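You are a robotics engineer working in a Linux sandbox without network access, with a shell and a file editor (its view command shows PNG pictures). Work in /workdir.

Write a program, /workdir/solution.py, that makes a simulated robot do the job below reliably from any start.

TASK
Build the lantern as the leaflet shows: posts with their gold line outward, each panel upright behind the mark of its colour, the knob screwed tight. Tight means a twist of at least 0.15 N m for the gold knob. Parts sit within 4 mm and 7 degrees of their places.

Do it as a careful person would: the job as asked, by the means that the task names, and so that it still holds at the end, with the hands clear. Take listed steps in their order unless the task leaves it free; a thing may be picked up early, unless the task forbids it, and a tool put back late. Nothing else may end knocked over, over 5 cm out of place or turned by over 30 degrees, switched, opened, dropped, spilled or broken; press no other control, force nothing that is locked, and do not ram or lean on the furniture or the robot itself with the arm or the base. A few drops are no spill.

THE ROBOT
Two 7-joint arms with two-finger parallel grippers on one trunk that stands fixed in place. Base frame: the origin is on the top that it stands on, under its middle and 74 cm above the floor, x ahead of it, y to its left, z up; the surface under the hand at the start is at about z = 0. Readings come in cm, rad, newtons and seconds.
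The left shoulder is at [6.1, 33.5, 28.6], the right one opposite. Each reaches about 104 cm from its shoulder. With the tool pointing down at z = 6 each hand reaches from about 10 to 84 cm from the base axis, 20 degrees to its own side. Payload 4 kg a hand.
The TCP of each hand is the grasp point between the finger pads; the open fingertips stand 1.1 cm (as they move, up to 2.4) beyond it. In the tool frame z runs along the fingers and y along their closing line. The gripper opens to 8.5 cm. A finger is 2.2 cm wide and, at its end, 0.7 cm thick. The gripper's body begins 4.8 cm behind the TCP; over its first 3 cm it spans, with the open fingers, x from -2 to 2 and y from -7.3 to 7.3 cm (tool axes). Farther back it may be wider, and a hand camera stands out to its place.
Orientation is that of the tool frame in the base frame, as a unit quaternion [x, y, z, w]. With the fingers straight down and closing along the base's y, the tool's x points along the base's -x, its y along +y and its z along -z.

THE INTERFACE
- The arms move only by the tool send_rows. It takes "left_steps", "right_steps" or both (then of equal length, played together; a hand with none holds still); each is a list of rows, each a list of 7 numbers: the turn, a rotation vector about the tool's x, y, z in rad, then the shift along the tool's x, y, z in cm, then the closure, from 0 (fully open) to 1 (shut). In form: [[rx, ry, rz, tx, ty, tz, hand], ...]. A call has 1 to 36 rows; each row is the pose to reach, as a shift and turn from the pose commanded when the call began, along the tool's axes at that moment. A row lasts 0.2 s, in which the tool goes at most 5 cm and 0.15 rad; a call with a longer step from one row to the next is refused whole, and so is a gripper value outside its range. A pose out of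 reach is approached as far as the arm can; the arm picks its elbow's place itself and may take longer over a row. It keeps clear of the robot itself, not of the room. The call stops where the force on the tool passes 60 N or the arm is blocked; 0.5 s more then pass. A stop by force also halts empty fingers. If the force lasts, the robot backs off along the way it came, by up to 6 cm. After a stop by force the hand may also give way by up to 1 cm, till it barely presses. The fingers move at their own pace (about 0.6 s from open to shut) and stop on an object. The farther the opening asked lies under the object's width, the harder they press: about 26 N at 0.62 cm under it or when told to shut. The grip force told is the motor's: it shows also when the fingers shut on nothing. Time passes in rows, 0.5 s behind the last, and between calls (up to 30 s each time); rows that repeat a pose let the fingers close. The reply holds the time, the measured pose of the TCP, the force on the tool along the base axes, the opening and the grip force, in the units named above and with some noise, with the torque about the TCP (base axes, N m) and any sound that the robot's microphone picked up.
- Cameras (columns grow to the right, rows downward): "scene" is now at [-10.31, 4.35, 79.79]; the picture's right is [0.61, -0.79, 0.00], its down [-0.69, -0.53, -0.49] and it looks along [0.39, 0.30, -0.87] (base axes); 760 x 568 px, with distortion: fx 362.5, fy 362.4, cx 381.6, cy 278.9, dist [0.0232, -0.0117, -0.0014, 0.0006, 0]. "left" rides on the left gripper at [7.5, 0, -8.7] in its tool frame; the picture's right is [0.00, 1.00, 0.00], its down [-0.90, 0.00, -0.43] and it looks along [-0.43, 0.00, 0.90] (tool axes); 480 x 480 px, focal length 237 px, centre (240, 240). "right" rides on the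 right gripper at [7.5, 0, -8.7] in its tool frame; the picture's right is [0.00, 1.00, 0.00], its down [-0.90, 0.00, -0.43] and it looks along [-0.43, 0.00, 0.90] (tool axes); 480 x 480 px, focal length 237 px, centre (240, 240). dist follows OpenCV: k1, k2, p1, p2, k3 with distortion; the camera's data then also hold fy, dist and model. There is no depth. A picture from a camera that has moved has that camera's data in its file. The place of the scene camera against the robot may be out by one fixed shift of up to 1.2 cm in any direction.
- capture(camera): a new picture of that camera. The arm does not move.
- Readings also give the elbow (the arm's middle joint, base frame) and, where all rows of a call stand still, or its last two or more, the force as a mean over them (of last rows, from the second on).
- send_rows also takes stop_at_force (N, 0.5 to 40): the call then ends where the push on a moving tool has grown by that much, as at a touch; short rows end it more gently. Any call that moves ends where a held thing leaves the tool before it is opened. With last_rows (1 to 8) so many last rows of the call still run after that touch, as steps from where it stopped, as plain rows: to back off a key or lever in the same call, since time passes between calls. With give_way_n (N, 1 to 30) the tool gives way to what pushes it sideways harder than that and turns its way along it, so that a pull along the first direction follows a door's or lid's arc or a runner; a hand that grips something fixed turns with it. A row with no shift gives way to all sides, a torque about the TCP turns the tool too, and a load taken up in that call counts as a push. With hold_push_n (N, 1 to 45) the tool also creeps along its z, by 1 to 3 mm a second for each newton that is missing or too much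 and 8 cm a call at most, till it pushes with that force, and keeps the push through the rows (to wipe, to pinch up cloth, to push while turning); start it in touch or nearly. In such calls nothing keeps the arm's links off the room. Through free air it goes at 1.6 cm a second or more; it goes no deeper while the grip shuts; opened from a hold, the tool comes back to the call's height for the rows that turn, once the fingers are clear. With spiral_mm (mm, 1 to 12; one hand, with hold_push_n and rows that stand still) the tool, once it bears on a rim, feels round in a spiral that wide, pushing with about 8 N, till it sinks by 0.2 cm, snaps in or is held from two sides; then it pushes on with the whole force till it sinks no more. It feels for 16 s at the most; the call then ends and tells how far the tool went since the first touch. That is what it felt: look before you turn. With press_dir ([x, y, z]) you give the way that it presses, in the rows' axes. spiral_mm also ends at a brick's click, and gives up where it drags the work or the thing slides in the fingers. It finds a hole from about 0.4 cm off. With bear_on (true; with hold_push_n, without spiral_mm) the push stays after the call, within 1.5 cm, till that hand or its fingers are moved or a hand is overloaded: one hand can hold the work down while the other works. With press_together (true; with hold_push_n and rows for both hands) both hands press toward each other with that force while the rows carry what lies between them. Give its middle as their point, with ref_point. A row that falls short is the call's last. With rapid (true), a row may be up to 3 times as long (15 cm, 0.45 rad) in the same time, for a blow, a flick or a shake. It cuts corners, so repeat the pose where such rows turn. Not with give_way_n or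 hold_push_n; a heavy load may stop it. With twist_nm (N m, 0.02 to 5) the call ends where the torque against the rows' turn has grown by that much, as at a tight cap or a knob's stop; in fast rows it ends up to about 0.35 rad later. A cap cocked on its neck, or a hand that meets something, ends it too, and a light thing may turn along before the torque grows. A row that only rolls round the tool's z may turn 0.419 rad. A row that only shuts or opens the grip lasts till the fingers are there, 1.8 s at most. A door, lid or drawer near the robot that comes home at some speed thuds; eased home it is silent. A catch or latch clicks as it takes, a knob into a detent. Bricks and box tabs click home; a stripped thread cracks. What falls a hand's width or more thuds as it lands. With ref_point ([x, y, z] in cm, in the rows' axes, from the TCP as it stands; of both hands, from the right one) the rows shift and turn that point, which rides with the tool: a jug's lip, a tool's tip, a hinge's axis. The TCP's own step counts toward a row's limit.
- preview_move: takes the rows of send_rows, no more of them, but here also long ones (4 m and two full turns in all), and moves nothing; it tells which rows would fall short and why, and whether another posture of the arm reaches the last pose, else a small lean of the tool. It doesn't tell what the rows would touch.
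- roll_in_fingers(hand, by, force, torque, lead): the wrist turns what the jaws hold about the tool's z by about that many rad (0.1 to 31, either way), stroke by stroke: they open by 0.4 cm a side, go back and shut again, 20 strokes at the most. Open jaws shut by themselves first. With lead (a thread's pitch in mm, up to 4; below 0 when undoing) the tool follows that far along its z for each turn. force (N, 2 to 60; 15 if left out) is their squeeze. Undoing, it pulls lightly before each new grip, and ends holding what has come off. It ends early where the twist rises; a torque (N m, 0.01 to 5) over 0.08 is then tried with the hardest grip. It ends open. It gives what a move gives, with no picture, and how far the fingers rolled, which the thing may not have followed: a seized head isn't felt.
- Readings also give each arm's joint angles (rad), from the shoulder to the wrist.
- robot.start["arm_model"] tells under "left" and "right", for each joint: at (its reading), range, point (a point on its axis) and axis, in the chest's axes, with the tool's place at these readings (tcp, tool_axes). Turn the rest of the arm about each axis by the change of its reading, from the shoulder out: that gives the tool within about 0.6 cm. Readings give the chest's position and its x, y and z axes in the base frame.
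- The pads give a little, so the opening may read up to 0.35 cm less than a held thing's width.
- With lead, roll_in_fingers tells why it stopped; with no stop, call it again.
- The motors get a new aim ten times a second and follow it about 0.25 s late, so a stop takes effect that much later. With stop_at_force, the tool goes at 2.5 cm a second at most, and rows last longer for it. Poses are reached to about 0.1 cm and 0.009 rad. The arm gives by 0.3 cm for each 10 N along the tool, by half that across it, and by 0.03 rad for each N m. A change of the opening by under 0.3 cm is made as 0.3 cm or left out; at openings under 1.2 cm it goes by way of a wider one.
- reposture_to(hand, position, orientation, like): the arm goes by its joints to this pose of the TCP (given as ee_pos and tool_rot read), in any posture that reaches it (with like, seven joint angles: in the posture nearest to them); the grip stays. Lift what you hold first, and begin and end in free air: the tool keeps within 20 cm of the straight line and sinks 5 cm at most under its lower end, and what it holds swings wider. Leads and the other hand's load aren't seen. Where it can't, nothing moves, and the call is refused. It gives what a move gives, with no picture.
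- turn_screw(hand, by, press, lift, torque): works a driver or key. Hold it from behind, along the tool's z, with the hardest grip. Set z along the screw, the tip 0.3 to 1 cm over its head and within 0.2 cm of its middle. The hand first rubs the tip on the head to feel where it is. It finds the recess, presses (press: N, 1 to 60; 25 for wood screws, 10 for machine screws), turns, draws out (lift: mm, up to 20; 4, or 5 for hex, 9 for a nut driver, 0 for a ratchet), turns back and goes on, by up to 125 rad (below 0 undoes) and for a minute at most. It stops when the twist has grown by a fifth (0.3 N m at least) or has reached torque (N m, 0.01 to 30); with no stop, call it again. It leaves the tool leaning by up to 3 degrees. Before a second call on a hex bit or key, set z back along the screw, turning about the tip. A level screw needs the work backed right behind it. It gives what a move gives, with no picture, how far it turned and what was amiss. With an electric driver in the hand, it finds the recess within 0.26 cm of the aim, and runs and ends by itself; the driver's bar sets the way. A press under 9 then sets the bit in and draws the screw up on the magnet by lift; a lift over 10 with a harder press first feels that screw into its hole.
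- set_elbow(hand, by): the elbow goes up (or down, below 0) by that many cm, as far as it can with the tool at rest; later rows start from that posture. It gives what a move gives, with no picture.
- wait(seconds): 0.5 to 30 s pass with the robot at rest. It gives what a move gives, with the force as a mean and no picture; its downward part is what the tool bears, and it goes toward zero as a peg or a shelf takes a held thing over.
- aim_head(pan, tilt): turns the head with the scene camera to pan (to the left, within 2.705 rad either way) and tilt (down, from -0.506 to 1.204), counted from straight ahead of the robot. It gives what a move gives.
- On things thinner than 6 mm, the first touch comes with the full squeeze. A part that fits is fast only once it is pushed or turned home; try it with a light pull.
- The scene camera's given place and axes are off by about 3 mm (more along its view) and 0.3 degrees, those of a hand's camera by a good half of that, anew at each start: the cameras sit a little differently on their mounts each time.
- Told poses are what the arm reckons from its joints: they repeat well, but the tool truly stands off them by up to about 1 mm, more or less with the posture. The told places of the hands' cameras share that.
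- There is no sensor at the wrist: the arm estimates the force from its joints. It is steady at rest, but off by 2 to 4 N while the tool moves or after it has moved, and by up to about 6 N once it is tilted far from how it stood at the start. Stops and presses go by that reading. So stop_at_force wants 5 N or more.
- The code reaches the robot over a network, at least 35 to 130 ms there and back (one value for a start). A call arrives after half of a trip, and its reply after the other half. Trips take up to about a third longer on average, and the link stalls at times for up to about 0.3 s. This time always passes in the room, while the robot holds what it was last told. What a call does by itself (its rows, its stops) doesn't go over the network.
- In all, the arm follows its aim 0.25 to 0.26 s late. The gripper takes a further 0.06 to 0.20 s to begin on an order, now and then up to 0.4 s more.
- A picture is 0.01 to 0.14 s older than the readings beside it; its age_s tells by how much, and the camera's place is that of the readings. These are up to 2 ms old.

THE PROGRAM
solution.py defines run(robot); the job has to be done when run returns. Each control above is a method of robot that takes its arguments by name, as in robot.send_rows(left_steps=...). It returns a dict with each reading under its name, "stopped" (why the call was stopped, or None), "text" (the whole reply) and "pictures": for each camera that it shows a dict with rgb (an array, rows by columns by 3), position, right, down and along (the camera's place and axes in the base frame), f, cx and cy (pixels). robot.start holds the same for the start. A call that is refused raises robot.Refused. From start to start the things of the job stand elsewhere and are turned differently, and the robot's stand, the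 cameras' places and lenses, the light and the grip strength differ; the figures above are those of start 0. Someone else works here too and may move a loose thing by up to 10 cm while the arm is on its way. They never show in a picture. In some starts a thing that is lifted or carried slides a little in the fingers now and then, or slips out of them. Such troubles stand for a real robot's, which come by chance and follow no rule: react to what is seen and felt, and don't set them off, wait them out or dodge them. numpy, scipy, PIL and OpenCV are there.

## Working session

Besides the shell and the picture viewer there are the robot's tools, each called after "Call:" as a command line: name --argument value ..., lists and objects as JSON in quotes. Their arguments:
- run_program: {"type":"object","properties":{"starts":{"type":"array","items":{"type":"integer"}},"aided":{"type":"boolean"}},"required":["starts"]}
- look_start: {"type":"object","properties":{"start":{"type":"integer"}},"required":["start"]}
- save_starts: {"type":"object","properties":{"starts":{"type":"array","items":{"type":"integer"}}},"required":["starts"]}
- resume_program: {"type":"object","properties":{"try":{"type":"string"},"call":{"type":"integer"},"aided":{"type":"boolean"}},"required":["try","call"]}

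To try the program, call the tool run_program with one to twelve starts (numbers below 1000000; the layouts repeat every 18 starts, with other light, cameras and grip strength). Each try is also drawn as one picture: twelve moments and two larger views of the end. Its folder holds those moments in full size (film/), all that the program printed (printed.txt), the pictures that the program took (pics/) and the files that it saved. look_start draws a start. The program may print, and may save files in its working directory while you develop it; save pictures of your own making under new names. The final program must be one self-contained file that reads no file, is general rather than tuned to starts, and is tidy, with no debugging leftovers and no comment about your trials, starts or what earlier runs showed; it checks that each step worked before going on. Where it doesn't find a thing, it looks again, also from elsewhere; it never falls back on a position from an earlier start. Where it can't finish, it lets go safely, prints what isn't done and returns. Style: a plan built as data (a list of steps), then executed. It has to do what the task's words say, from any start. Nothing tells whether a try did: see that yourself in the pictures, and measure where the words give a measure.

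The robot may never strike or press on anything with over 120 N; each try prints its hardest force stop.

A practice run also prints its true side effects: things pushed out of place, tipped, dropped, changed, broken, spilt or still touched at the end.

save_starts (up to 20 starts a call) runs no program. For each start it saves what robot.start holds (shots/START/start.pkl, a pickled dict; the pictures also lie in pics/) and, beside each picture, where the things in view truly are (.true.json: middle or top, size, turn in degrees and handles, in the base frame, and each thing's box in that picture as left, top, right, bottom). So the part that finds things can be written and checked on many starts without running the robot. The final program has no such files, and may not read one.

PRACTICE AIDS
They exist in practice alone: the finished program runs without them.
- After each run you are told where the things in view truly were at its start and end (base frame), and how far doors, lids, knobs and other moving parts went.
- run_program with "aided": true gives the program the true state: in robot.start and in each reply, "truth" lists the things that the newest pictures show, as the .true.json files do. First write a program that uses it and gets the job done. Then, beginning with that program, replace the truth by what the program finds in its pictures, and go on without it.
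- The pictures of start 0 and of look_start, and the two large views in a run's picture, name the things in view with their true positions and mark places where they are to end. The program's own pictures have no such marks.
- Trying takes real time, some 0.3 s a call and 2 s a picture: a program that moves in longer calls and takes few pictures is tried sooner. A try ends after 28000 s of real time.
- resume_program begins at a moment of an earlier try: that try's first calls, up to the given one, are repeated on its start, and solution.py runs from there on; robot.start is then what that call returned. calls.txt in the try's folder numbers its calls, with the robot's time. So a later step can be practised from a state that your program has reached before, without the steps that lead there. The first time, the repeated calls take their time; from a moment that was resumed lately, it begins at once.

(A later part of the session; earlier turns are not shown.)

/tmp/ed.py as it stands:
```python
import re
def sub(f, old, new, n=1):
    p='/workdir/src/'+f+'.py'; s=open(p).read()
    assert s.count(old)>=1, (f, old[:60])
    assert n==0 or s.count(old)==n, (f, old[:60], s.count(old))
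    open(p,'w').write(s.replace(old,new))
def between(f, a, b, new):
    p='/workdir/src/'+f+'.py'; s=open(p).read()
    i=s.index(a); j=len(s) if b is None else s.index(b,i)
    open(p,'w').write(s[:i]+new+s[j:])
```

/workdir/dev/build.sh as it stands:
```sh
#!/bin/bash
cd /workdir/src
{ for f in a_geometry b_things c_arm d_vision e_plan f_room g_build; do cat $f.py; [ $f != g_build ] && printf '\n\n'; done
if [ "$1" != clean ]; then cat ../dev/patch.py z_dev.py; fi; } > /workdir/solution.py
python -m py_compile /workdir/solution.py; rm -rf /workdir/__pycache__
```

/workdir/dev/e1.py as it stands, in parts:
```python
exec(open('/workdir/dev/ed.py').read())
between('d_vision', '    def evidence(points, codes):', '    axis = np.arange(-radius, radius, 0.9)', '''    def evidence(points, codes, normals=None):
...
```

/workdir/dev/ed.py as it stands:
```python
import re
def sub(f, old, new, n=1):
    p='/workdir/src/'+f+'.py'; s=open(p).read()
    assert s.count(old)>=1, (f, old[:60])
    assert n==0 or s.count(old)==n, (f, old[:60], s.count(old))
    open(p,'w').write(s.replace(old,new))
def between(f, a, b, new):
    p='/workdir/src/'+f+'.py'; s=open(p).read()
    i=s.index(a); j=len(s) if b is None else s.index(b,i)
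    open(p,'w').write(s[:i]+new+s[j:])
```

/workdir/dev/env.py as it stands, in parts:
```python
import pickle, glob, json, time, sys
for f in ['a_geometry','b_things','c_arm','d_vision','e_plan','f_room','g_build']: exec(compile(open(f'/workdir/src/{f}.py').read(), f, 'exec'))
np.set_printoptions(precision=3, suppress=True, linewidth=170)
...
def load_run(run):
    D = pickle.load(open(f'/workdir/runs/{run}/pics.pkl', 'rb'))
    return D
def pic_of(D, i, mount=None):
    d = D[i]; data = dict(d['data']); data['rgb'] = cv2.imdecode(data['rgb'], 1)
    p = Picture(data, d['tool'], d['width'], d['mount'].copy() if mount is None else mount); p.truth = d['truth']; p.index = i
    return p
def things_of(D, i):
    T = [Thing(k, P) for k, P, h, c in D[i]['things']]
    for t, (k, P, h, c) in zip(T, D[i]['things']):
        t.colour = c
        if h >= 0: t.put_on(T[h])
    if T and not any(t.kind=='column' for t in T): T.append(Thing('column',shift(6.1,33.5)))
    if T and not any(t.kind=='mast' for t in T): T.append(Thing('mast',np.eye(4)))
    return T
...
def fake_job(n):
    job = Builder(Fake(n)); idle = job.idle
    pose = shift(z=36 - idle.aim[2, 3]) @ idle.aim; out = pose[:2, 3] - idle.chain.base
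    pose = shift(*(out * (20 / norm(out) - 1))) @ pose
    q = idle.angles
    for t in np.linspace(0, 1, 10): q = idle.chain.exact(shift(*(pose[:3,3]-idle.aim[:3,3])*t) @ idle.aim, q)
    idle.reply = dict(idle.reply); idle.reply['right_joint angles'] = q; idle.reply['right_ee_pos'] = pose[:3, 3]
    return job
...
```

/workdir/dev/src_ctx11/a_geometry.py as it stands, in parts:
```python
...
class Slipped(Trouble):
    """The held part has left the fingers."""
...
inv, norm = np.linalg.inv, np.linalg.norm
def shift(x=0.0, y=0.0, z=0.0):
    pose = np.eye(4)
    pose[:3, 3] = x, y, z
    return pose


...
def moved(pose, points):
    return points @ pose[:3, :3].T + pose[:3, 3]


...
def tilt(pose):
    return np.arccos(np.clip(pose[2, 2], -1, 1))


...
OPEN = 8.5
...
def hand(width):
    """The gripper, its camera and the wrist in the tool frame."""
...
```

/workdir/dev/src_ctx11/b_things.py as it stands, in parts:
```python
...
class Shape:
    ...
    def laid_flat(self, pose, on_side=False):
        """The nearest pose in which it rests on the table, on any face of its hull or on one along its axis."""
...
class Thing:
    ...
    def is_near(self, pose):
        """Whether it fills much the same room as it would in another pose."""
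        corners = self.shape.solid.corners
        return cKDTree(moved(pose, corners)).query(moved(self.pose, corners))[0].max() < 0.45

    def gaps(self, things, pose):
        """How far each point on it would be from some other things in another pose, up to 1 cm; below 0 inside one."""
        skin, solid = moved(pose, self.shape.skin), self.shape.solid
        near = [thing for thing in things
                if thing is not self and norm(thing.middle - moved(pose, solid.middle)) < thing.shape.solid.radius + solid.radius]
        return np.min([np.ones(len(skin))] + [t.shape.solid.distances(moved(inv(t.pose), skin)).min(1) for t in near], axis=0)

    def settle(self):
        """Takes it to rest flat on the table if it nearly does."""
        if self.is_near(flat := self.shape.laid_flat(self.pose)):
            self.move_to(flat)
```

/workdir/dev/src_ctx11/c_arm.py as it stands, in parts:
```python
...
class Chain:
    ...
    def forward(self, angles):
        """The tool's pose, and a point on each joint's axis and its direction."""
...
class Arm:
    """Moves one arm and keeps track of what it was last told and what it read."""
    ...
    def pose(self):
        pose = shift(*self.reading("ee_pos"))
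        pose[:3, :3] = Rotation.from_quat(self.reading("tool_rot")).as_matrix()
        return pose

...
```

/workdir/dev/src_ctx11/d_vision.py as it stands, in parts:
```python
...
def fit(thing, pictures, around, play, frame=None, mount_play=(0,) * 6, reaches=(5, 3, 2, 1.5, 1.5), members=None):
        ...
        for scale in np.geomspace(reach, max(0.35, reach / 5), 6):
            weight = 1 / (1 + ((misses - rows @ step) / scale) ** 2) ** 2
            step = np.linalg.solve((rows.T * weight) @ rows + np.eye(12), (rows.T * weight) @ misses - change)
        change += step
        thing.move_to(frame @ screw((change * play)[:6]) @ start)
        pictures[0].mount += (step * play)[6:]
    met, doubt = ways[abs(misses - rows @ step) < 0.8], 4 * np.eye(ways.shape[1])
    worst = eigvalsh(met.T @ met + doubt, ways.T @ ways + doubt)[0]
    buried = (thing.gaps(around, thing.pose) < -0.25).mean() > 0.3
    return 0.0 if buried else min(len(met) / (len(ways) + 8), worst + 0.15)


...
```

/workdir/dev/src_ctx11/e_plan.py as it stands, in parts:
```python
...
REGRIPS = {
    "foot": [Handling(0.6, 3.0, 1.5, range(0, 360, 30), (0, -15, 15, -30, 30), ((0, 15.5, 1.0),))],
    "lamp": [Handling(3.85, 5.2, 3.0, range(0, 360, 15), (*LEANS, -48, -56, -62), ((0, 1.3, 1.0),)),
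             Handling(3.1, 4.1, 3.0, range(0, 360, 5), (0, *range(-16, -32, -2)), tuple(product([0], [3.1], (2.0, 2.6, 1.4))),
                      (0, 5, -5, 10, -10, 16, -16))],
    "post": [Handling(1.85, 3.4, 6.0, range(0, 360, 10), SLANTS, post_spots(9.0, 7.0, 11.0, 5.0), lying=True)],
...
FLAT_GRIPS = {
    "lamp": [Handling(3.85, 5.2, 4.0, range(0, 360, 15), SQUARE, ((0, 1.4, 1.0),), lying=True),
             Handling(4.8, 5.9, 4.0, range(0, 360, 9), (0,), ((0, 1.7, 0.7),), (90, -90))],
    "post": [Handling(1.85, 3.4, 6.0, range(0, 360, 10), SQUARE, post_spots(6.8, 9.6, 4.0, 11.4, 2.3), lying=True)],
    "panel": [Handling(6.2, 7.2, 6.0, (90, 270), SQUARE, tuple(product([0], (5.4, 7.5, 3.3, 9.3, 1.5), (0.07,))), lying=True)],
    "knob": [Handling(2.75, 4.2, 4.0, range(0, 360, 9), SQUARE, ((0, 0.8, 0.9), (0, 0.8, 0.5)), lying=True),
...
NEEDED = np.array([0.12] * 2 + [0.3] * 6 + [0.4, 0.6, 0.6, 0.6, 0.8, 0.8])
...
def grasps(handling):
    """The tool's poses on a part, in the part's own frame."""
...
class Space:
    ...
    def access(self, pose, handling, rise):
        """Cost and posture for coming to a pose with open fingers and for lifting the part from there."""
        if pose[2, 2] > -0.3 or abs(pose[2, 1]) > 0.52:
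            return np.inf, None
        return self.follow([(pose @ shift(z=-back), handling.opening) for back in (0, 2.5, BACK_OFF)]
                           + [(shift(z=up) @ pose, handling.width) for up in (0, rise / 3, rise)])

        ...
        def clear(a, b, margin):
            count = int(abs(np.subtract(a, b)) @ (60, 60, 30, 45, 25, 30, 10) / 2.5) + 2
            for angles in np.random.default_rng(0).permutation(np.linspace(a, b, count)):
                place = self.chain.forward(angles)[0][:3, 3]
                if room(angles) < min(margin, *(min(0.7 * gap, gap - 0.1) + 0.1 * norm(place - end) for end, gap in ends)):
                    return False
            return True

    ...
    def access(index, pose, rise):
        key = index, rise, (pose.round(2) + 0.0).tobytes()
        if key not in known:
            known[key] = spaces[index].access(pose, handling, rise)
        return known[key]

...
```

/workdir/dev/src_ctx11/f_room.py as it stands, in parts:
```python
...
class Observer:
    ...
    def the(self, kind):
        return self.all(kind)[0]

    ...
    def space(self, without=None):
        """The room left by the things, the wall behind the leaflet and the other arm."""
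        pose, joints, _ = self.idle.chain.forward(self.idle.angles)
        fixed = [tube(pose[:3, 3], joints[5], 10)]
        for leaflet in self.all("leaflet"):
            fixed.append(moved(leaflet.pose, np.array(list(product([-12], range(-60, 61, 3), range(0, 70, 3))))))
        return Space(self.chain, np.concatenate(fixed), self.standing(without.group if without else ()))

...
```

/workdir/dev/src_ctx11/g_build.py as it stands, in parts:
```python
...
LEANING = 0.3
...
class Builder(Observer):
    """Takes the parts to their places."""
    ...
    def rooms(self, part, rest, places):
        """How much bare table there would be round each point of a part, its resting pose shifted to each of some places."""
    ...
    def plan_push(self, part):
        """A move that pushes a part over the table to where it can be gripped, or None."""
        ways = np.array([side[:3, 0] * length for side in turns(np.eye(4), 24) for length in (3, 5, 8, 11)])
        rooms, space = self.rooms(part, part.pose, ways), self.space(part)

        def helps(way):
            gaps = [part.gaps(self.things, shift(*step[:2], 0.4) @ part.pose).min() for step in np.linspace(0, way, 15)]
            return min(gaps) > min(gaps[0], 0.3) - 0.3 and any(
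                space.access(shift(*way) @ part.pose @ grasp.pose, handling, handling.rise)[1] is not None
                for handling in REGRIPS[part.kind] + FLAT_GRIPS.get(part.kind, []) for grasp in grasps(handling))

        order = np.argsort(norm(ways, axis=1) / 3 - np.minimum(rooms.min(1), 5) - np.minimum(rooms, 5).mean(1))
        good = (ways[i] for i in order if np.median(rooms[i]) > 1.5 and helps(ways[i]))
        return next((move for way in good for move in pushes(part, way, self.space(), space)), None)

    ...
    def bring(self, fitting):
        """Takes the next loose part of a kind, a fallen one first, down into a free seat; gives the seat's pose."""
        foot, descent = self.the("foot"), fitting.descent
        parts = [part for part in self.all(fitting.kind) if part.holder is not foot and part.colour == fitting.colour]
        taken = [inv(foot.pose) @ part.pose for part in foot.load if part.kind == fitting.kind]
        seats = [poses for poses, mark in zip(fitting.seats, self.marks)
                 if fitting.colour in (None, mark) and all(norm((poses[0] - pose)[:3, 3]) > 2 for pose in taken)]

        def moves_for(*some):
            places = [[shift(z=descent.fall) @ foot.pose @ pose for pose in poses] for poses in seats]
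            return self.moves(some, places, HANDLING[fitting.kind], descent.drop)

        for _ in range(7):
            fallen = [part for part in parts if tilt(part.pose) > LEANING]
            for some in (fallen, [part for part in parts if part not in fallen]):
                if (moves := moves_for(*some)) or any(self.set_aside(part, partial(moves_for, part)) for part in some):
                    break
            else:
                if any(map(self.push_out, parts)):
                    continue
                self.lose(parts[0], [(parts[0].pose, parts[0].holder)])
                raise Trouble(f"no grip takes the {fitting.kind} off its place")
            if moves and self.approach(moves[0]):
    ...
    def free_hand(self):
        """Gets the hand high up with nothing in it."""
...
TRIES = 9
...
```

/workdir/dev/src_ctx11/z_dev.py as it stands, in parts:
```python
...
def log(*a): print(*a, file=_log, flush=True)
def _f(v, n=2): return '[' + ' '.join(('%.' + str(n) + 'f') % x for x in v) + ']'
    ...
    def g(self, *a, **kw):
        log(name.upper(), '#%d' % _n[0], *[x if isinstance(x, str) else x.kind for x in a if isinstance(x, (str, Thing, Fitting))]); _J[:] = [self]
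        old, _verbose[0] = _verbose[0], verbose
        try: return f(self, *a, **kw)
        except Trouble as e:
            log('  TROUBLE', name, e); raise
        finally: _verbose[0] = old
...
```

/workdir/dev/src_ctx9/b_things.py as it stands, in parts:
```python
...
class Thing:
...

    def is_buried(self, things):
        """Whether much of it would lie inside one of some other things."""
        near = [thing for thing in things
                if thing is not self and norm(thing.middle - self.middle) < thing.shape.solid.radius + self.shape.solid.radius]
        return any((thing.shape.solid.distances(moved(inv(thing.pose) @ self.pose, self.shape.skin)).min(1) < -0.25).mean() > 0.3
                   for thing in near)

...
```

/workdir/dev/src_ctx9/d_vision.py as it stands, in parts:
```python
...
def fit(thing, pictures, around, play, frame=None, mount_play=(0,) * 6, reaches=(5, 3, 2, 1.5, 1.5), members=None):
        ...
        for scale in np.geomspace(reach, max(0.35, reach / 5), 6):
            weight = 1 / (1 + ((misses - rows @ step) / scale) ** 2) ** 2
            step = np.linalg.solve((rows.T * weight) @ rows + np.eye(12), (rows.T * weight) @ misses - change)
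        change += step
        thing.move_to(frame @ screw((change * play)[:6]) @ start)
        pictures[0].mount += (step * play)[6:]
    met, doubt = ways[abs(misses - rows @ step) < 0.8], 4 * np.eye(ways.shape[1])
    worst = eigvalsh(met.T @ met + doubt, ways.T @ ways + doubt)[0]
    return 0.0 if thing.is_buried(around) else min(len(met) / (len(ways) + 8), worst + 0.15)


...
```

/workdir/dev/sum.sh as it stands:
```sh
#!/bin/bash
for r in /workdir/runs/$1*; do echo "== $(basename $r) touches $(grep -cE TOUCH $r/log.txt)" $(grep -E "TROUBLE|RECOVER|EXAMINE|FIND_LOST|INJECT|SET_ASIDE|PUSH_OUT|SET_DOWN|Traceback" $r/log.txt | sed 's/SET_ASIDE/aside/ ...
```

```bash
cd /workdir; python - <<'E'
exec(open('/workdir/dev/ed.py').read())
sub('d_vision', '''    buried = (thing.gaps(around, thing.pose) < -0.25).mean() > 0.3
    return 0.0 if buried else min''', '''    return 0.0 if thing.is_buried(around) else min''')
sub('b_things', '''    def settle(self):''', '''    def is_buried(self, things):
        """Whether it is believed to be where one of some other things is."""
        return ((self.gaps(things, self.pose) < -0.25).mean() > 0.3
                or any(thing is not self and thing.kind == self.kind and thing.is_near(self.pose) for thing in things))

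    def settle(self):''')
sub('g_build', '''            fallen = [part for part in parts if tilt(part.pose) > LEANING]
            for some in (fallen, [part for part in parts if part not in fallen]):''', '''            for some in ([part for part in parts if not part.holder], [part for part in parts if part.holder]):''')
sub('g_build', 'Takes the next loose part of a kind, a fallen one first, down', 'Takes the next part of a kind, a stray one first, down')
E
cat dev/sim6.py
```

```text
import sys; a=sys.argv; sys.argv=a[:1]
exec(open('/workdir/dev/sim.py').read())
for kind in a[1].split(','):
    ims=[]
    for run,T,i in pickle.load(open(f'/workdir/dev/bad_{kind}.pkl','rb')):
        job=surveyed(run); out,st=dry(job); job.things=[Thing(k,P) for k,P,h,c in T]
        for t,(k,P,h,c) in zip(job.things,T):
            t.colour=c
            if h>=0: t.put_on(job.things[h])
        part=job.things[i]; t0=time.time(); m=job.plan_push(part); dt=time.time()-t0; ok=None; s='NONE'
        was=part.middle; im=topview(job.things,sc=10); c=(np.array([105-was[1],105-was[0]])*10).astype(int)
        if m:
            tool=part.pose@m.grasp; part.move_to(m.goal); sp=job.space(part)
            ok=next((i for i,h in enumerate(REGRIPS[kind]+FLAT_GRIPS[kind]) if any(sp.access(part.pose@g.pose,h,h.rise)[1] is not None for g in grasps(h))),None)
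            s='by %.0f lean %.0f z %.1f grip %s'%(norm(part.middle-was),np.degrees(np.arccos(-tool[2,2])),moved(tool,hand(0).corners)[:,2].min(),ok)
            cv2.arrowedLine(im,tuple(c),tuple((np.array([105-part.middle[1],105-part.middle[0]])*10).astype(int)),(0,160,0),2)
        print(kind,run[-3:],'%.0fs'%dt,s,flush=True); ims.append(np.pad(im,((120,120),(120,120),(0,0)))[c[1]:c[1]+240,c[0]:c[0]+240])
    save(f'p_{kind}.png',ims,8)
```

```bash
cd /workdir; cat dev/sim.py | head -70; cat > dev/t71.py <<'E'
import sys; a=sys.argv; sys.argv=a[:1]
exec(open('/workdir/dev/env.py').read())
run,call=a[1],int(a[2]); D=load_run(run); n=int(run.split('start')[1])%18
i=next(i for i,d in enumerate(D) if d['call']>call)
job=fake_job(n); job.things=things_of(D,i); 
job.overview=[pic_of(D,k) for k in range(7)]
for part in job.things:
    if part.kind=='panel' and not part.holder:
        print(part.colour,part.middle,part.pose[:3,:3], moved(part.pose,part.shape.solid.corners)[:,2])
        sp=job.space(part)
        for h in REGRIPS['panel']+FLAT_GRIPS['panel']:
            print([(sp.gaps(part.pose@g.pose,hand(h.opening))/NEEDED).min().round(1).item() for g in grasps(h)])
        t0=time.time(); print(job.plan_push(part), time.time()-t0)
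E
python dev/t71.py 038_start3 551
```

```text
# kinematic dry run of the plan on surveyed layouts
exec(open('/workdir/dev/env.py').read())
class Refused(Exception): pass
def surveyed(run):
    D=load_run(run); n=int(run.split('start')[1]); job=fake_job(n%18); job.overview=P=[pic_of(D,i,job.mount) for i in range(7)]
    i=next((i for i,d in enumerate(D) if i>16 and any(c for *_,c in d['things'])),None)
    if i is not None:
        job.things=things_of(D,i)
    else:
        job.things=[Thing("column",shift(*job.chain.base))]
        for kind in KINDS:
            thing=Thing(kind,np.eye(4)); content,slots=CONTENTS.get(kind,(None,[]))
            for slot in slots: Thing(content,slot,thing)
            if job.find(thing,P,job.chain.base+(35,10),68): job.things+=thing.group
        for k,p in enumerate(job.all('panel')): p.colour='red' if k<3 else 'cream'
    job.marks=['red','cream']*3
    return job
def dry(job, verbose=False):
    arm=job.arm; arm.reply=dict(arm.reply); st=dict(swings=0,loaded=0,high=0)
    def setq(q,pose):
        arm.reply['left_joint angles']=q; arm.reply['left_ee_pos']=pose[:3,3]; arm.reply['left_tool_rot']=Rotation.from_matrix(pose[:3,:3]).as_quat(); arm.aim=pose
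    def rows(poses,**o):
        for p in poses:
            q=job.chain.exact(p,arm.angles)
            if norm(unscrew(inv(p)@job.chain.forward(q)[0]))>0.3 or (abs(q)>job.chain.high).any(): raise Trouble('sim: short %s'%q)
            setq(q,p)
            if o.get('stop_at_force')==7 and job.load and (p@job.load.pose)[2,3]<job.load.move.goal[2,3]: return True
        return False
    def swing(q,pose=None):
        setq(q,job.chain.forward(q)[0] if pose is None else pose); st['swings']+=1
        if job.load: st['loaded']+=1; st['high']=max(st['high'],moved(arm.pose@job.load.pose,job.load.part.shape.solid.corners)[:,2].min())
    def grip(w): arm.reply['left_gripper_width']=w; arm.held=0
    arm.rows,arm.swing,arm.grip=rows,swing,grip
    job.pinch=lambda move: grip(move.handling.width)
    for n in ('look_at','locate','close_views','check_seated','measure_load'): setattr(job,n,lambda *a,**k:None)
    job.examine=lambda p: True; job.foot_has_moved=lambda: False; job.read_foot=lambda: None
    def look_again():
        while job.lost:
            p=job.lost.pop(); job.things+=p.group; p.put_on(p.haunts[-1][0])
        grip(OPEN); job.travel(shift(*job.chain.base,42)@shift(30)@pointing_down(0,0)@spin(Z,.5))
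    job.look_again=look_again
    class P:
        free=None; maps=np.ones((1,1,1))
        def cells(s,pts,f):
            z=np.zeros(pts.shape[:-1],int); l=job.the('leaflet'); loc=moved(inv(l.pose),pts)
            ok=sum(p.cells(pts,p.free)[2]&(p.maps[p.cells(pts,p.free)[:2]+(0,)]>.5) for p in ov)>0
            for t in start: ok|=norm(pts[...,:2]-t[:2],axis=-1)<t[2]
            return z,z,ok
    ov=job.overview; start=[(*t.place[:2],t.shape.solid.radius+2) for t in job.things if t.kind in('lamp','crown','roof','knob')]; job.overview=[P()]
    job.roll=lambda *a: True; job.turn_home=lambda m: grip(4.6)
    out=[]; _m=job.moves
    def moves(*a):
        r=_m(*a)
        if r: out.append('%s%.0f@%d'%(r[0].part.kind[:2],r[0].cost,round(np.degrees(np.arcsin(-r[0].grasp[2,0])))))
        return r
    job.moves=moves; _s=job.set_aside
    def set_aside(part,*a):
        was=part.place.copy(); n=len(out); r=_s(part,*a); out[n:]=out[n:][-1:]; out.append('[ASIDE %s %s by %.0f tilt %.0f]'%(part.kind,r,norm(part.place-was),np.degrees(tilt(part.pose)))); return r
    job.set_aside=set_aside
    rows([shift(z=k)@arm.aim for k in range(8)])
    return out,st
def play(job,out,first='put the lamp'):
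    k=next(i for i,s in enumerate(PLAN) if s.name.startswith(first))
    for step in PLAN[k:]:
        for attempt in range(3):
            try:
                if attempt: job.recover()
                getattr(job,step.action.__name__)(*step.arguments); job.variety=0; break
            except Trouble as e: out.append('<<%s: %s>>'%(step.name,e))
        else: return
```

```bash
cd /workdir; python dev/t71.py 038_start3 535
```

```text
cream [41.099 45.485 21.369] [[ 0.609 -0.793  0.002]
 [ 0.793  0.609  0.001]
 [-0.003  0.001  1.   ]] [15.977 26.777 15.977 26.777 15.961 26.761 15.962 26.762]
[5.0, 5.0, 5.0, 5.0, 5.0, 5.0, 5.0, 5.0, 5.0, 5.0, 5.0, 5.0, 5.0, 5.0, 5.0, 5.0, 5.0, 5.0, 5.0, 5.0, 5.0, 5.0, 5.0, 5.0, 5.0, 5.0, 5.0, 5.0, 5.0, 5.0, 5.0, 5.0, 5.0, 5.0, 5.0, 5.0, 5.0, 5.0]
[5.0, 5.0, 5.0, 5.0, 5.0, 5.0, 5.0, 5.0, 5.0, 5.0, 5.0, 5.0, 5.0, 3.9, 5.0, 5.0, 5.0, 5.0, 5.0, 5.0, 5.0, 5.0, 5.0, 5.0, 5.0, 5.0, 5.0, 5.0, 5.0, 5.0, 5.0, 5.0]
[0.2, 0.5, -1.0, 1.3, -1.8, 5.0, 5.0, 5.0, 5.0, 5.0, 2.5, 4.1, 2.5, 5.0, 2.2, 5.0, 5.0, 5.0, 5.0, 5.0, -2.6, -2.2, -3.5, -1.6, -4.7, 5.0, 5.0, 5.0, 5.0, 2.8, -3.0, -2.9, -4.1, -2.6, -5.1, 0.2, 2.8, -2.4, 5.0, -4.7, 5.0, 5.0, 5.0, 5.0, 4.2, 5.0, 5.0, 5.0, 5.0, 5.0, -6.7, -4.1, -9.3, -2.5, -11.6, -6.6, -4.0, -9.3, -2.1, -11.5, 5.0, 5.0, 5.0, 5.0, 5.0, 0.2, 0.5, -1.0, 1.3, -1.8, 5.0, 5.0, 5.0, 5.0, 5.0, 5.0, 5.0, 3.2, 5.0, 2.2, 4.8, 5.0, 2.8, 5.0, 1.2, -2.6, -1.6, -3.5, -0.7, -4.7, 0.2, 2.8, -2.4, 5.0, -4.7, -3.0, -1.9, -4.1, -1.0, -5.1, 5.0, 5.0, 5.0, 5.0, 5.0, 5.0, 5.0, 5.0, 5.0, 5.0, -6.6, -4.0, -9.3, -2.1, -11.5, -6.7, -4.1, -9.3, -2.6, -11.6]
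Move(cost=np.float64(0.6638407521416485), part=<__main__.Thing object at 0x7eff9dac4350>, goal=array([[ 0.609, -0.793,  0.002, 39.793],
       [ 0.793,  0.609,  0.001, 40.648],
       [-0.003,  0.001,  1.   , 15.969],
       [ 0.   ,  0.   ,  0.   ,  1.   ]]), handling=Handling(width=0, opening=0, rise=0, yaws=(0, 90, 180, 270, 30, 60, 120, 150, 210, 240, 300, 330), leans=(0, 20, -20, 35, -35, 50, -50), spots=((0, 0, 0), (0, 0.55, 0), (0.6, 0, 0), (0.6, 0.55, 0), (-0.6, 0, 0), (-0.6, 0.55, 0)), rolls=(0,), lying=False), grasp=array([[ 0.758,  0.384, -0.528,  4.617],
       [ 0.314, -0.924, -0.221,  1.909],
       [-0.572,  0.002, -0.82 ,  1.381],
       [ 0.   ,  0.   ,  0.   ,  1.   ]]), pick_angles=array([-0.699,  0.714,  0.   ,  1.454, -0.336,  1.499, -0.495]), place_angles=None) 0.20115447044372559
cream [37.001 50.099  1.476] [[ 0.806 -0.372  0.46 ]
 [-0.418  0.193  0.888]
 [-0.419 -0.908 -0.   ]] [ 2.958  2.957  2.595  2.594  0.359  0.358 -0.005 -0.006]
[-12.5, -29.3, -12.7, -24.9, -12.0, -32.9, -11.2, -35.4, -13.3, -11.9, -16.3, -12.3, -18.4, -12.6, -20.8, -12.7, -23.7, -12.6, -27.2, -29.3, -12.5, -24.9, -12.7, -32.9, -12.0, -35.4, -11.2, -14.3, -17.6, -11.9, -19.9, -12.3, -21.5, -12.6, -23.7, -12.7, -27.2, -12.6]
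[-3.7, -1.8, -34.0, -34.0, -2.1, -2.6, -32.5, -32.5, -1.7, -2.5, -35.2, -35.2, -2.4, -3.5, -36.9, -36.9, -34.0, -34.0, -3.7, -1.8, -32.5, -32.5, -2.1, -2.6, -35.2, -35.2, -1.5, -2.1, -36.9, -36.9, -1.8, -3.5]
[-3.6, -4.3, -3.2, -3.1, -3.0, -39.0, -39.0, -39.0, -39.0, -39.0, -4.6, -2.9, -3.3, -2.0, -3.6, -37.7, -37.7, -37.7, -37.7, -37.7, -3.0, -3.3, -1.8, -4.6, -1.3, -37.7, -37.7, -37.7, -37.7, -37.7, -1.5, -2.5, -1.5, -3.7, -1.5, -35.8, -35.8, -35.8, -35.8, -35.8, -2.4, -2.6, -3.9, -3.4, -4.3, -34.0, -34.0, -34.0, -34.0, -34.0, -1.8, -1.8, -1.8, -1.8, -1.8, -34.0, -34.0, -34.0, -34.0, -34.0, -39.0, -39.0, -39.0, -39.0, -39.0, -3.6, -4.3, -3.2, -3.1, -3.0, -37.7, -37.7, -37.7, -37.7, -37.7, -4.6, -2.9, -3.3, -1.6, -3.6, -37.7, -37.7, -37.7, -37.7, -37.7, -3.1, -3.3, -3.0, -4.6, -2.7, -35.8, -35.8, -35.8, -35.8, -35.8, -2.9, -3.1, -2.8, -3.7, -2.5, -34.0, -34.0, -34.0, -34.0, -34.0, -2.4, -2.6, -3.9, -3.4, -4.3, -34.0, -34.0, -34.0, -34.0, -34.0, -2.6, -2.4, -2.2, -2.9, -1.9]
None 14.650851488113403
```

```bash
cd /workdir; python - <<'E'
exec(open('/workdir/dev/ed.py').read())
sub('g_build', '''        rooms, space = self.rooms(part, part.pose, ways), self.space(part)
''', '''        rooms, space, flat = self.rooms(part, part.pose, ways), self.space(part), part.shape.laid_flat(part.pose)
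''')
sub('g_build', 'space.access(shift(*way) @ part.pose @ grasp.pose', 'space.access(shift(*way) @ flat @ grasp.pose')
E
python dev/t71.py 038_start3 535 | tail -12 | cut -c1-300
cat > dev/patch_drop3.py <<'E'

DEV_WRAP = ['survey', 'read_foot', 'read_posts', 'read_panels', 'set_aside', 'push_out', 'assemble', 'lower', 'check_seated', 'screw_knob', 'recover', 'find_lost', 'examine', 'put_back', 'set_down']
_F = dict(left=None, rng=None, armed=False)
_take, _rows, _swing = Builder.take, Arm.rows, Arm.swing
def take(self, move, drop):
    if _F['rng'] is None: _F['rng'] = np.random.default_rng(int(abs(self.mount).sum() * 1e6))
    _F['left'] = None
    if _F['armed'] and move.part.kind == _F['armed']: _F['left'] = _F['rng'].uniform(0, 19); _F['t0'] = self.arm.reply['time_s']
    _take(self, move, drop)
Builder.take = take
def _drop(arm, way):
    log('  INJECT', '%.0fs' % (arm.reply['time_s'] - _F['t0']), _f(arm.pose[:3, 3])); _F['left'] = None; _F['armed'] = False
    arm.closure = 1 - (arm.width + 0.8) / OPEN; arm.held = 0
    _rows(arm, [shift(*way * k) @ arm.aim for k in range(1, 5)])
    raise Slipped('injected')
def _due(arm):
    return arm.held and _F['left'] is not None and arm.reply['time_s'] - _F['t0'] > _F['left']
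def swing(self, angles, pose=None, halvings=2):
    if _due(self):
        at = self.angles; mid = at + (angles - at) * _F['rng'].uniform(0.1, 0.85)
        _swing(self, mid); way = (self.chain.forward(mid + 0.05 * (angles - at))[0] - self.chain.forward(mid)[0])[:3, 3]
        _drop(self, way / norm(way) * 0.7)
    _swing(self, angles, pose, halvings)
def rows(self, poses, **o):
    if _due(self) and len(poses) > 2 and not o:
        k = _F['rng'].integers(1, len(poses) - 1); _rows(self, poses[:k]); way = (poses[k] - poses[k - 1])[:3, 3]
        _drop(self, way * min(0.5, norm((poses[-1] - poses[k - 1])[:3, 3]) / 4) / max(norm(way), 1e-3))
    return _rows(self, poses, **o)
Arm.swing, Arm.rows = swing, rows
def carry_out(builder, step, _c=carry_out):
    global TRIES
    fitting = step.arguments[0] if step.arguments else None
    if not fitting or fitting.kind not in DROPPED: return _c(builder, step)
    foot = builder.the('foot'); same = lambda p: p.kind == fitting.kind and p.colour == fitting.colour
    _F['armed'], TRIES = fitting.kind, 4
    ok = _c(builder, step._replace(arguments=[fitting, sum(map(same, foot.load)) + 1]))
    log('RESULT', step.name, 'OK' if ok else 'FAILED', '#%d' % _n[0]); _F['armed'] = False
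    if not ok:
        builder.free_hand()
        for p in builder.lost + builder.things:
            if same(p) and not p.holder: p.colour = 'any'
        builder.lost.clear()
    return True
DROPPED = ['panel']
PLAN = PLAN[:19] + PLAN[-1:]
E
cp dev/patch_drop3.py dev/patch.py; dev/build.sh; sed -i 's/INJECT|/INJECT|RESULT|/' dev/sum.sh
```

```text
 [-0.418  0.193  0.888]
 [-0.419 -0.908 -0.   ]] [ 2.958  2.957  2.595  2.594  0.359  0.358 -0.005 -0.006]
[-12.5, -29.3, -12.7, -24.9, -12.0, -32.9, -11.2, -35.4, -13.3, -11.9, -16.3, -12.3, -18.4, -12.6, -20.8, -12.7, -23.7, -12.6, -27.2, -29.3, -12.5, -24.9, -12.7, -32.9, -12.0, -35.4, -11.2, -14.3, -17.6, -11.9, -19.9, -12.3, -21.5, -12.6, -23.7, -12.7, -27.2, -12.6]
[-3.7, -1.8, -34.0, -34.0, -2.1, -2.6, -32.5, -32.5, -1.7, -2.5, -35.2, -35.2, -2.4, -3.5, -36.9, -36.9, -34.0, -34.0, -3.7, -1.8, -32.5, -32.5, -2.1, -2.6, -35.2, -35.2, -1.5, -2.1, -36.9, -36.9, -1.8, -3.5]
[-3.6, -4.3, -3.2, -3.1, -3.0, -39.0, -39.0, -39.0, -39.0, -39.0, -4.6, -2.9, -3.3, -2.0, -3.6, -37.7, -37.7, -37.7, -37.7, -37.7, -3.0, -3.3, -1.8, -4.6, -1.3, -37.7, -37.7, -37.7, -37.7, -37.7, -1.5, -2.5, -1.5, -3.7, -1.5, -35.8, -35.8, -35.8, -35.8, -35.8, -2.4, -2.6, -3.9, -3.4, -4.3, -34.0, -3
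Move(cost=np.float64(8.050302443244686), part=<__main__.Thing object at 0x7fd923df2350>, goal=array([[ 0.806, -0.372,  0.46 , 36.637],
       [-0.418,  0.193,  0.888, 47.426],
       [-0.419, -0.908, -0.   ,  1.477],
       [ 0.   ,  0.   ,  0.   ,  1.   ]]), handling=Handling(width=0, opening=0, rise=0, yaws=(0, 90, 180, 270, 30, 60, 120, 150, 210, 240, 300, 330), leans=(0, 20, -20, 35, -35, 50, -50), spots=((0, 0, 0), (0, 0.55, 0), (0.6, 0, 0), (0.6, 0.55, 0), (-0.6, 0, 0), (-0.6, 0.55, 0)), rolls=(0,), lying=
       [ 0.127,  0.4  ,  0.908, -0.029],
       [-0.953,  0.302,  0.   , -1.844],
       [ 0.   ,  0.   ,  0.   ,  1.   ]]), pick_angles=array([-1.004,  0.701, -0.8  ,  2.394,  1.181,  0.524,  1.566]), place_angles=None) 7.8975536823272705
```

Call:
run_program --starts '[2,5,6,8]' --aided true

```text
start 2: the program ran to its end; ended at 2614 s after 1008 calls; force stops 0; side effects: none; picture: runs/039_start2/film.png
truly, at the start (base frame, cm): lantern foot middle [54.1, 48.0, 9.9], turned 44.0 degrees; lantern lamp middle [40.2, 50.8, 2.4], turned -42.0 degrees; lantern post middle [53.3, 82.7, 7.6], turned 139.0 degrees; red lantern panel middle [23.9, 47.3, 6.0], turned -126.0 degrees; lantern post middle [49.7, 78.5, 7.6], turned 139.0 degrees; cream lantern panel middle [19.0, 40.5, 6.0], turned -126.0 degrees; lantern post middle [46.0, 74.4, 7.6], turned 139.0 degrees; red lantern panel middle [27.2, 44.9, 6.0], turned -126.0 degrees; lantern post middle [57.1, 79.4, 7.6], turned 139.0 degrees; cream lantern panel middle [22.2, 38.1, 6.0], turned -126.0 degrees; lantern post middle [53.4, 75.2, 7.6], turned 139.0 degrees; red lantern panel middle [30.4, 42.6, 6.0], turned -126.0 degrees; lantern post middle [49.8, 71.1, 7.6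], turned 139.0 degrees; cream lantern panel middle [25.5, 35.8, 6.0], turned -126.0 degrees; lantern crown middle [65.2, 67.3, 1.4], turned -122.0 degrees; lantern roof middle [41.9, 30.8, 2.3], turned 134.0 degrees
truly, at the end (base frame, cm): lantern foot middle [57.1, 47.9, 9.9], turned 52.0 degrees; lantern lamp middle [57.2, 47.9, 4.4], turned -29.0 degrees; lantern post middle [61.5, 53.4, 7.4], turned 52.0 degrees; red lantern panel middle [43.3, 42.1, 0.8], turned -124.0 degrees; lantern post middle [52.8, 42.3, 7.4], turned -128.0 degrees; cream lantern panel middle [44.3, 45.4, 0.8], turned -136.0 degrees; lantern post middle [50.1, 48.9, 7.4], turned 174.0 degrees; red lantern panel middle [58.0, 54.0, 7.4], turned -9.0 degrees; lantern post middle [64.1, 46.9, 7.4], turned -8.0 degrees; cream lantern panel middle [52.2, 51.8, 7.4], turned 53.0 degrees; lantern post middle [60.2, 41.1, 7.5], turned -68.0 degrees; red lantern panel middle [51.4, 45.5, 7.4], turned -68.0 degrees; lantern post middle [54.5, 54.5, 7.4], turned 112.0 degrees; cream lantern panel middle [60.2, 44.2, 7.4], turned -124.0 degrees; lantern crown middle [65.2, 67.3, 1.4], turned -122.0 degrees; lantern roof middle [42.0, 30.8, 2.3], turned 136.0 degrees
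slide in red panel 2: injected
slide in red panel 3: injected
slide in red panel 3: no grip takes the panel off its place
slide in red panel 3: no grip takes the panel off its place
slide in red panel 3: no grip takes the panel off its place
slide in cream panel 1: injected
slide in cream panel 1: the panel is lost
slide in cream panel 1: the panel is lost
slide in cream panel 1: the panel is lost
slide in cream panel 2: injected
slide in cream panel 3: injected
slide in cream panel 3: the part slipped out of the fingers
slide in cream panel 3: the part slipped out of the fingers
slide in cream panel 3: the panel is not where it was
The lantern is built.

start 5: the program ran to its end; ended at 3479 s after 1506 calls; force stops 0; side effects: none; picture: runs/039_start5/film.png
truly, at the start (base frame, cm): lantern foot middle [62.1, 51.7, 9.9], turned -39.0 degrees; lantern lamp middle [49.8, 62.7, 2.4], turned -144.0 degrees; lantern post middle [61.0, 84.0, 7.6], turned 134.0 degrees; red lantern panel middle [30.9, 53.4, 6.0], turned -158.0 degrees; lantern post middle [57.1, 80.2, 7.6], turned 134.0 degrees; cream lantern panel middle [23.1, 50.3, 6.0], turned -158.0 degrees; lantern post middle [53.1, 76.4, 7.6], turned 134.0 degrees; red lantern panel middle [32.4, 49.6, 6.0], turned -158.0 degrees; lantern post middle [64.5, 80.4, 7.6], turned 134.0 degrees; cream lantern panel middle [24.5, 46.5, 6.0], turned -158.0 degrees; lantern post middle [60.5, 76.6, 7.6], turned 134.0 degrees; red lantern panel middle [33.8, 45.9, 6.0], turned -158.0 degrees; lantern post middle [56.6, 72.8, 7.6], turned 134.0 degrees; cream lantern panel middle [26.0, 42.8, 6.0], turned -158.0 degrees; lantern crown middle [73.6, 71.4, 1.4], turned -127.0 degrees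; lantern roof middle [40.9, 31.2, 2.3], turned 47.0 degrees
truly, at the end (base frame, cm): lantern foot middle [62.1, 51.7, 9.9], turned -39.0 degrees; lantern post middle [63.3, 58.6, 7.4], turned 81.0 degrees; red lantern panel middle [59.9, 57.5, 7.4], turned -159.0 degrees; lantern post middle [56.7, 56.1, 7.4], turned 141.0 degrees; cream lantern panel middle [56.0, 52.6, 7.4], turned -99.0 degrees; lantern post middle [67.6, 47.2, 7.4], turned -38.0 degrees; red lantern panel middle [27.8, 57.1, 0.2], turned -70.0 degrees; lantern post middle [68.7, 54.1, 7.4], turned 21.0 degrees; cream lantern panel middle [66.1, 56.4, 7.4], turned -39.0 degrees; red lantern panel middle [58.2, 46.8, 7.4], turned 141.0 degrees; lantern post middle [55.6, 49.1, 7.4], turned -159.0 degrees; cream lantern panel middle [40.0, 50.1, 1.6], turned 112.0 degrees; lantern crown middle [73.6, 71.4, 1.4], turned -127.0 degrees; lantern roof middle [40.9, 31.2, 2.3], turned 47.0 degrees; gold knob middle [45.1, 56.8, 1.3], turned 10.0 degrees
slide in red panel 1: injected
slide in red panel 1: the part slipped out of the fingers
slide in red panel 2: injected
slide in red panel 2: the panel is lost
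slide in red panel 2: the panel is lost
slide in red panel 2: the panel is lost
slide in red panel 3: injected
slide in cream panel 1: injected
slide in cream panel 1: the panel does not go into its place
slide in cream panel 2: injected
slide in cream panel 3: injected
slide in cream panel 3: no grip takes the panel off its place
slide in cream panel 3: the fingers did not close on the panel as expected
slide in cream panel 3: the fingers did not close on the panel as expected
take the hand clear: the arm fell short of its aim
The lantern is built.

start 6: the program ran to its end; ended at 2451 s after 955 calls; force stops 0; side effects: none; picture: runs/039_start6/film.png
truly, at the start (base frame, cm): lantern foot middle [53.4, 48.0, 9.9], turned 1.0 degrees; lantern lamp middle [37.7, 60.4, 2.4], turned -148.0 degrees; lantern post middle [58.9, 84.7, 7.6], turned 122.0 degrees; red lantern panel middle [24.7, 48.7, 6.0], turned -142.0 degrees; lantern post middle [54.2, 81.8, 7.6], turned 122.0 degrees; cream lantern panel middle [18.0, 43.5, 6.0], turned -142.0 degrees; lantern post middle [49.6, 78.8, 7.6], turned 122.0 degrees; red lantern panel middle [27.1, 45.5, 6.0], turned -142.0 degrees; lantern post middle [61.6, 80.5, 7.6], turned 122.0 degrees; cream lantern panel middle [20.5, 40.4, 6.0], turned -142.0 degrees; lantern post middle [56.9, 77.5, 7.6], turned 122.0 degrees; red lantern panel middle [29.6, 42.3, 6.0], turned -142.0 degrees; lantern post middle [52.2, 74.6, 7.6], turned 122.0 degrees; cream lantern panel middle [22.9, 37.2, 6.0], turned -142.0 degrees; lantern crown middle [76.4, 64.5, 1.4], turned -131.0 degrees; lantern roof middle [37.7, 22.1, 2.3], turned 43.0 degrees
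truly, at the end (base frame, cm): lantern foot middle [53.4, 48.0, 9.9], turned 1.0 degrees; lantern lamp middle [53.5, 48.0, 4.4], turned 172.0 degrees; cream lantern panel middle [26.3, 33.5, 1.6], turned 38.0 degrees; lantern post middle [57.1, 42.0, 7.4], turned -59.0 degrees; lantern post middle [60.5, 48.2, 7.4], turned 1.0 degrees; lantern post middle [50.0, 41.8, 7.4], turned -119.0 degrees; red lantern panel middle [53.6, 41.8, 7.4], turned -179.0 degrees; cream lantern panel middle [66.8, 46.9, 3.1], turned -22.0 degrees; lantern crown middle [76.4, 64.5, 1.4], turned -131.0 degrees; lantern roof middle [31.5, 15.5, 2.3], turned 43.0 degrees; gold knob middle [31.4, 55.8, 1.3], turned -163.0 degrees; panel holder middle [23.8, 42.8, 1.1], turned -142.0 degrees; lantern carton middle [43.7, -4.8, 6.0], turned -132.0 degrees
slide in red panel 1: injected
slide in red panel 1: the panel is lost
slide in red panel 1: the panel is lost
slide in red panel 2: injected
slide in red panel 3: no grip takes the panel off its place
slide in red panel 3: no grip takes the panel off its place
slide in red panel 3: no grip takes the panel off its place
slide in red panel 3: no grip takes the panel off its place
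slide in cream panel 1: injected
slide in cream panel 2: injected
slide in cream panel 2: the part slipped out of the fingers
slide in cream panel 2: the fingers did not close on the panel as expected
slide in cream panel 2: the part slipped out of the fingers
tep.arguments)
    ~~~~~~~~~~~^^^^^^^^^^^^^^^^^^^^^^^^^^
  File "solution.py", line 2056, in g
    try: return f(self, *a, **kw)
                ~^^^^^^^^^^^^^^^^
  File "solution.py", line 1835, in assemble
    seat = self.bring(fitting)
  File "solution.py", line 1737, in bring
    self.lose(parts[0], [(parts[0].pose, parts[0].holder)])
              ~~~~~^^^
IndexError: list index out of range

start 8: the program ran to its end; ended at 2836 s after 1046 calls; force stops 0; side effects: lantern panel on the floor; lantern panel on the floor; picture: runs/039_start8/film.png
truly, at the start (base frame, cm): lantern foot middle [53.3, 53.6, 9.9], turned -46.0 degrees; lantern lamp middle [40.7, 66.3, 2.4], turned 84.0 degrees; lantern post middle [53.2, 82.3, 7.6], turned 143.0 degrees; red lantern panel middle [27.6, 53.9, 6.0], turned -145.0 degrees; lantern post middle [49.9, 77.9, 7.6], turned 143.0 degrees; cream lantern panel middle [20.7, 49.2, 6.0], turned -145.0 degrees; lantern post middle [46.6, 73.5, 7.6], turned 143.0 degrees; red lantern panel middle [29.9, 50.7, 6.0], turned -145.0 degrees; lantern post middle [57.2, 79.3, 7.6], turned 143.0 degrees; cream lantern panel middle [23.0, 45.9, 6.0], turned -145.0 degrees; lantern post middle [53.9, 74.9, 7.6], turned 143.0 degrees; red lantern panel middle [32.2, 47.4, 6.0], turned -145.0 degrees; lantern post middle [50.6, 70.5, 7.6], turned 143.0 degrees; cream lantern panel middle [25.2, 42.6, 6.0], turned -145.0 degrees; lantern crown middle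 [80.5, 62.6, 1.4], turned -44.0 degrees; lantern roof middle [36.3, 27.0, 2.3], turned -46.0 degrees
truly, at the end (base frame, cm): lantern foot middle [53.3, 53.6, 9.9], turned -46.0 degrees; lantern lamp middle [53.4, 53.6, 4.4], turned -143.0 degrees; lantern post middle [55.3, 60.4, 7.4], turned 74.0 degrees; lantern post middle [48.4, 58.7, 7.4], turned 134.0 degrees; cream lantern panel middle [7.6, 93.5, -73.8], turned 172.0 degrees; lantern post middle [46.5, 51.9, 7.4], turned -165.0 degrees; red lantern panel middle [51.9, 59.7, 7.4], turned -166.0 degrees; lantern post middle [60.2, 55.3, 7.4], turned 14.0 degrees; cream lantern panel middle [47.4, 55.4, 7.4], turned -106.0 degrees; lantern post middle [58.2, 48.5, 7.4], turned -45.0 degrees; red lantern panel middle [48.8, 49.3, 7.4], turned -45.0 degrees; lantern post middle [51.4, 46.8, 7.4], turned -106.0 degrees; cream lantern panel middle [37.1, 54.9, 1.1], turned 47.0 degrees; lantern crown middle [80.5, 62.6, 1.4], turned -44.0 degrees; lantern roof middle [36.3, 27.0, 2.3], turned -46.0 degrees; gold knob middle [37.0, 60.1, 1.7], turned -147.0 degrees
slide in red panel 1: injected
slide in red panel 2: injected
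slide in red panel 2: the panel is lost
slide in red panel 2: the panel is lost
slide in red panel 2: the panel is lost
slide in red panel 3: injected
slide in cream panel 1: injected
slide in cream panel 1: the panel is lost
slide in cream panel 1: the panel is lost
slide in cream panel 1: the panel is lost
slide in cream panel 2: injected
slide in cream panel 3: no grip takes the panel off its place
slide in cream panel 3: no grip takes the panel off its place
slide in cream panel 3: no grip takes the panel off its place
slide in cream panel 3: no grip takes the panel off its place
The lantern is built.
```

```bash
cd /workdir; cat > dev/drops.py <<'E'
import sys,glob,re,pickle
for r in sorted(glob.glob('/workdir/runs/'+sys.argv[1]+'*')):
    print('==',r.split('/')[-1]); cur=[]; on=False
    for l in open(r+'/log.txt'):
        if 'INJECT' in l: cur.append('DROP '+l.split('INJECT')[1].strip())
        elif l.startswith('RESULT'): print('  ',l.split('RESULT')[1].strip().replace('slide in ',''),':',' '.join(cur)[:420]); cur=[]
        elif l.startswith(('FIND_LOST','SET_ASIDE','PUSH_OUT','EXAMINE','PUT_BACK','SET_DOWN')): cur.append({'FIND_LOST':'find','SET_ASIDE':'aside','PUSH_OUT':'push','EXAMINE':'ex'}.get(l.split()[0],l.split()[0])+(l.split()[1] if l[0]=='F' else ''))
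        elif l.startswith('  pinch') and cur: cur.append('p%s/%s'%(l.split()[4],l.split()[6]))
        elif 'TROUBLE' in l and ' assemble ' in l and 'injected' not in l or 'TROUBLE recover' in l: cur.append('!'+' '.join(l.split()[2:])[4:22]+'!')
E
python dev/drops.py 039
```

```text
== 039_start2
   red panel 1 OK #320 : 
   red panel 2 OK #434 : DROP 17s [56.27 43.79 26.61] find#352 ex aside p6.19/55 p6.16/25
   red panel 3 FAILED #534 : DROP 14s [48.54 42.11 29.95] find#465 ex aside push !rip takes the pane! find#499 aside push !rip takes the pane! find#525 aside push !rip takes the pane!
   cream panel 1 FAILED #746 : DROP 13s [54.33 41.66 26.76] find#569 ex !panel is lost! find#633 ex !panel is lost! find#698 ex !panel is lost!
   cream panel 2 OK #865 : DROP 11s [48.36 41.56 26.66] find#781 ex aside p6.16/-70 ex p6.16/32
   cream panel 3 FAILED #1006 : DROP 17s [54.49 40.67 27.31] find#903 ex aside p6.16/-45 !part slipped out o! find#949 ex aside plean/roll !part slipped out o! aside !panel is not where!
== 039_start5
   red panel 1 OK #458 : DROP 7s [34.09 56.62 26.64] find#342 ex aside p6.16/-65 !part slipped out o! find#387 ex aside p6.16/-65 p6.16/0
   red panel 2 FAILED #684 : DROP 7s [41.56 54.47 25.81] find#487 ex !panel is lost! find#556 ex !panel is lost! find#624 ex ex !panel is lost!
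   red panel 3 OK #837 : DROP 15s [64.13 57.32 26.46] find#718 ex aside p6.16/-70 ex aside p6.16/-90 ex p6.16/40
   cream panel 1 OK #1302 : DROP 15s [43.82 53.59 31.54] find#871 ex aside p6.16/35 !panel does not go ! PUT_BACK aside p6.16/45 p6.16/0
   cream panel 2 OK #1372 : DROP 2s [24.39 47.59 12.44] find#1329 p6.16/25
   cream panel 3 FAILED #1482 : DROP 7s [26.38 44.56 23.81] find#1401 aside push !rip takes the pane! find#1427 ex aside p0.0/90 !fingers did not cl! aside p0.0/70 !fingers did not cl!
== 039_start6
   red panel 1 OK #512 : DROP 17s [46.84 52.33 26.68] find#329 ex !panel is lost! find#395 ex !panel is lost! find#461 ex aside p6.16/32
   red panel 2 OK #630 : aside p6.16/25 DROP 20s [47.65 53.28 26.67] find#553 ex aside aside p6.16/65 aside p6.16/25
   red panel 3 FAILED #712 : aside push !rip takes the pane! find#647 aside push !rip takes the pane! find#673 aside push !rip takes the pane! find#701 aside push !rip takes the pane!
   cream panel 1 OK #808 : DROP 25s [70.21 56.72 30.50] find#750 ex aside p6.16/40
   cream panel 2 FAILED #953 : aside aside p6.16/65 aside aside p6.16/65 DROP 6s [21.89 38.38 23.37] find#862 ex aside aside p6.12/55 !part slipped out o! find#907 aside aside p0.0/65 !fingers did not cl! aside aside plean/roll !part slipped out o!
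== 039_start8
   red panel 1 OK #402 : DROP 20s [51.73 46.16 28.98] find#321 ex aside p6.16/-90 ex p6.16/32
   red panel 2 FAILED #611 : DROP 6s [27.43 54.29 25.37] find#431 ex !panel is lost! find#497 ex !panel is lost! find#563 ex !panel is lost!
   red panel 3 OK #682 : DROP 3s [32.06 47.55 11.71] find#640 p6.16/18
   cream panel 1 FAILED #866 : DROP 10s [29.28 58.26 31.66] find#715 !panel is lost! find#771 !panel is lost! find#827 !panel is lost!
   cream panel 2 OK #945 : DROP 15s [46.54 54.99 28.60] find#897 ex aside p6.16/25
   cream panel 3 FAILED #1044 : aside push find#958 aside push !rip takes the pane! find#983 aside push !rip takes the pane! find#1009 aside push !rip takes the pane! find#1035 aside push !rip takes the pane!
```

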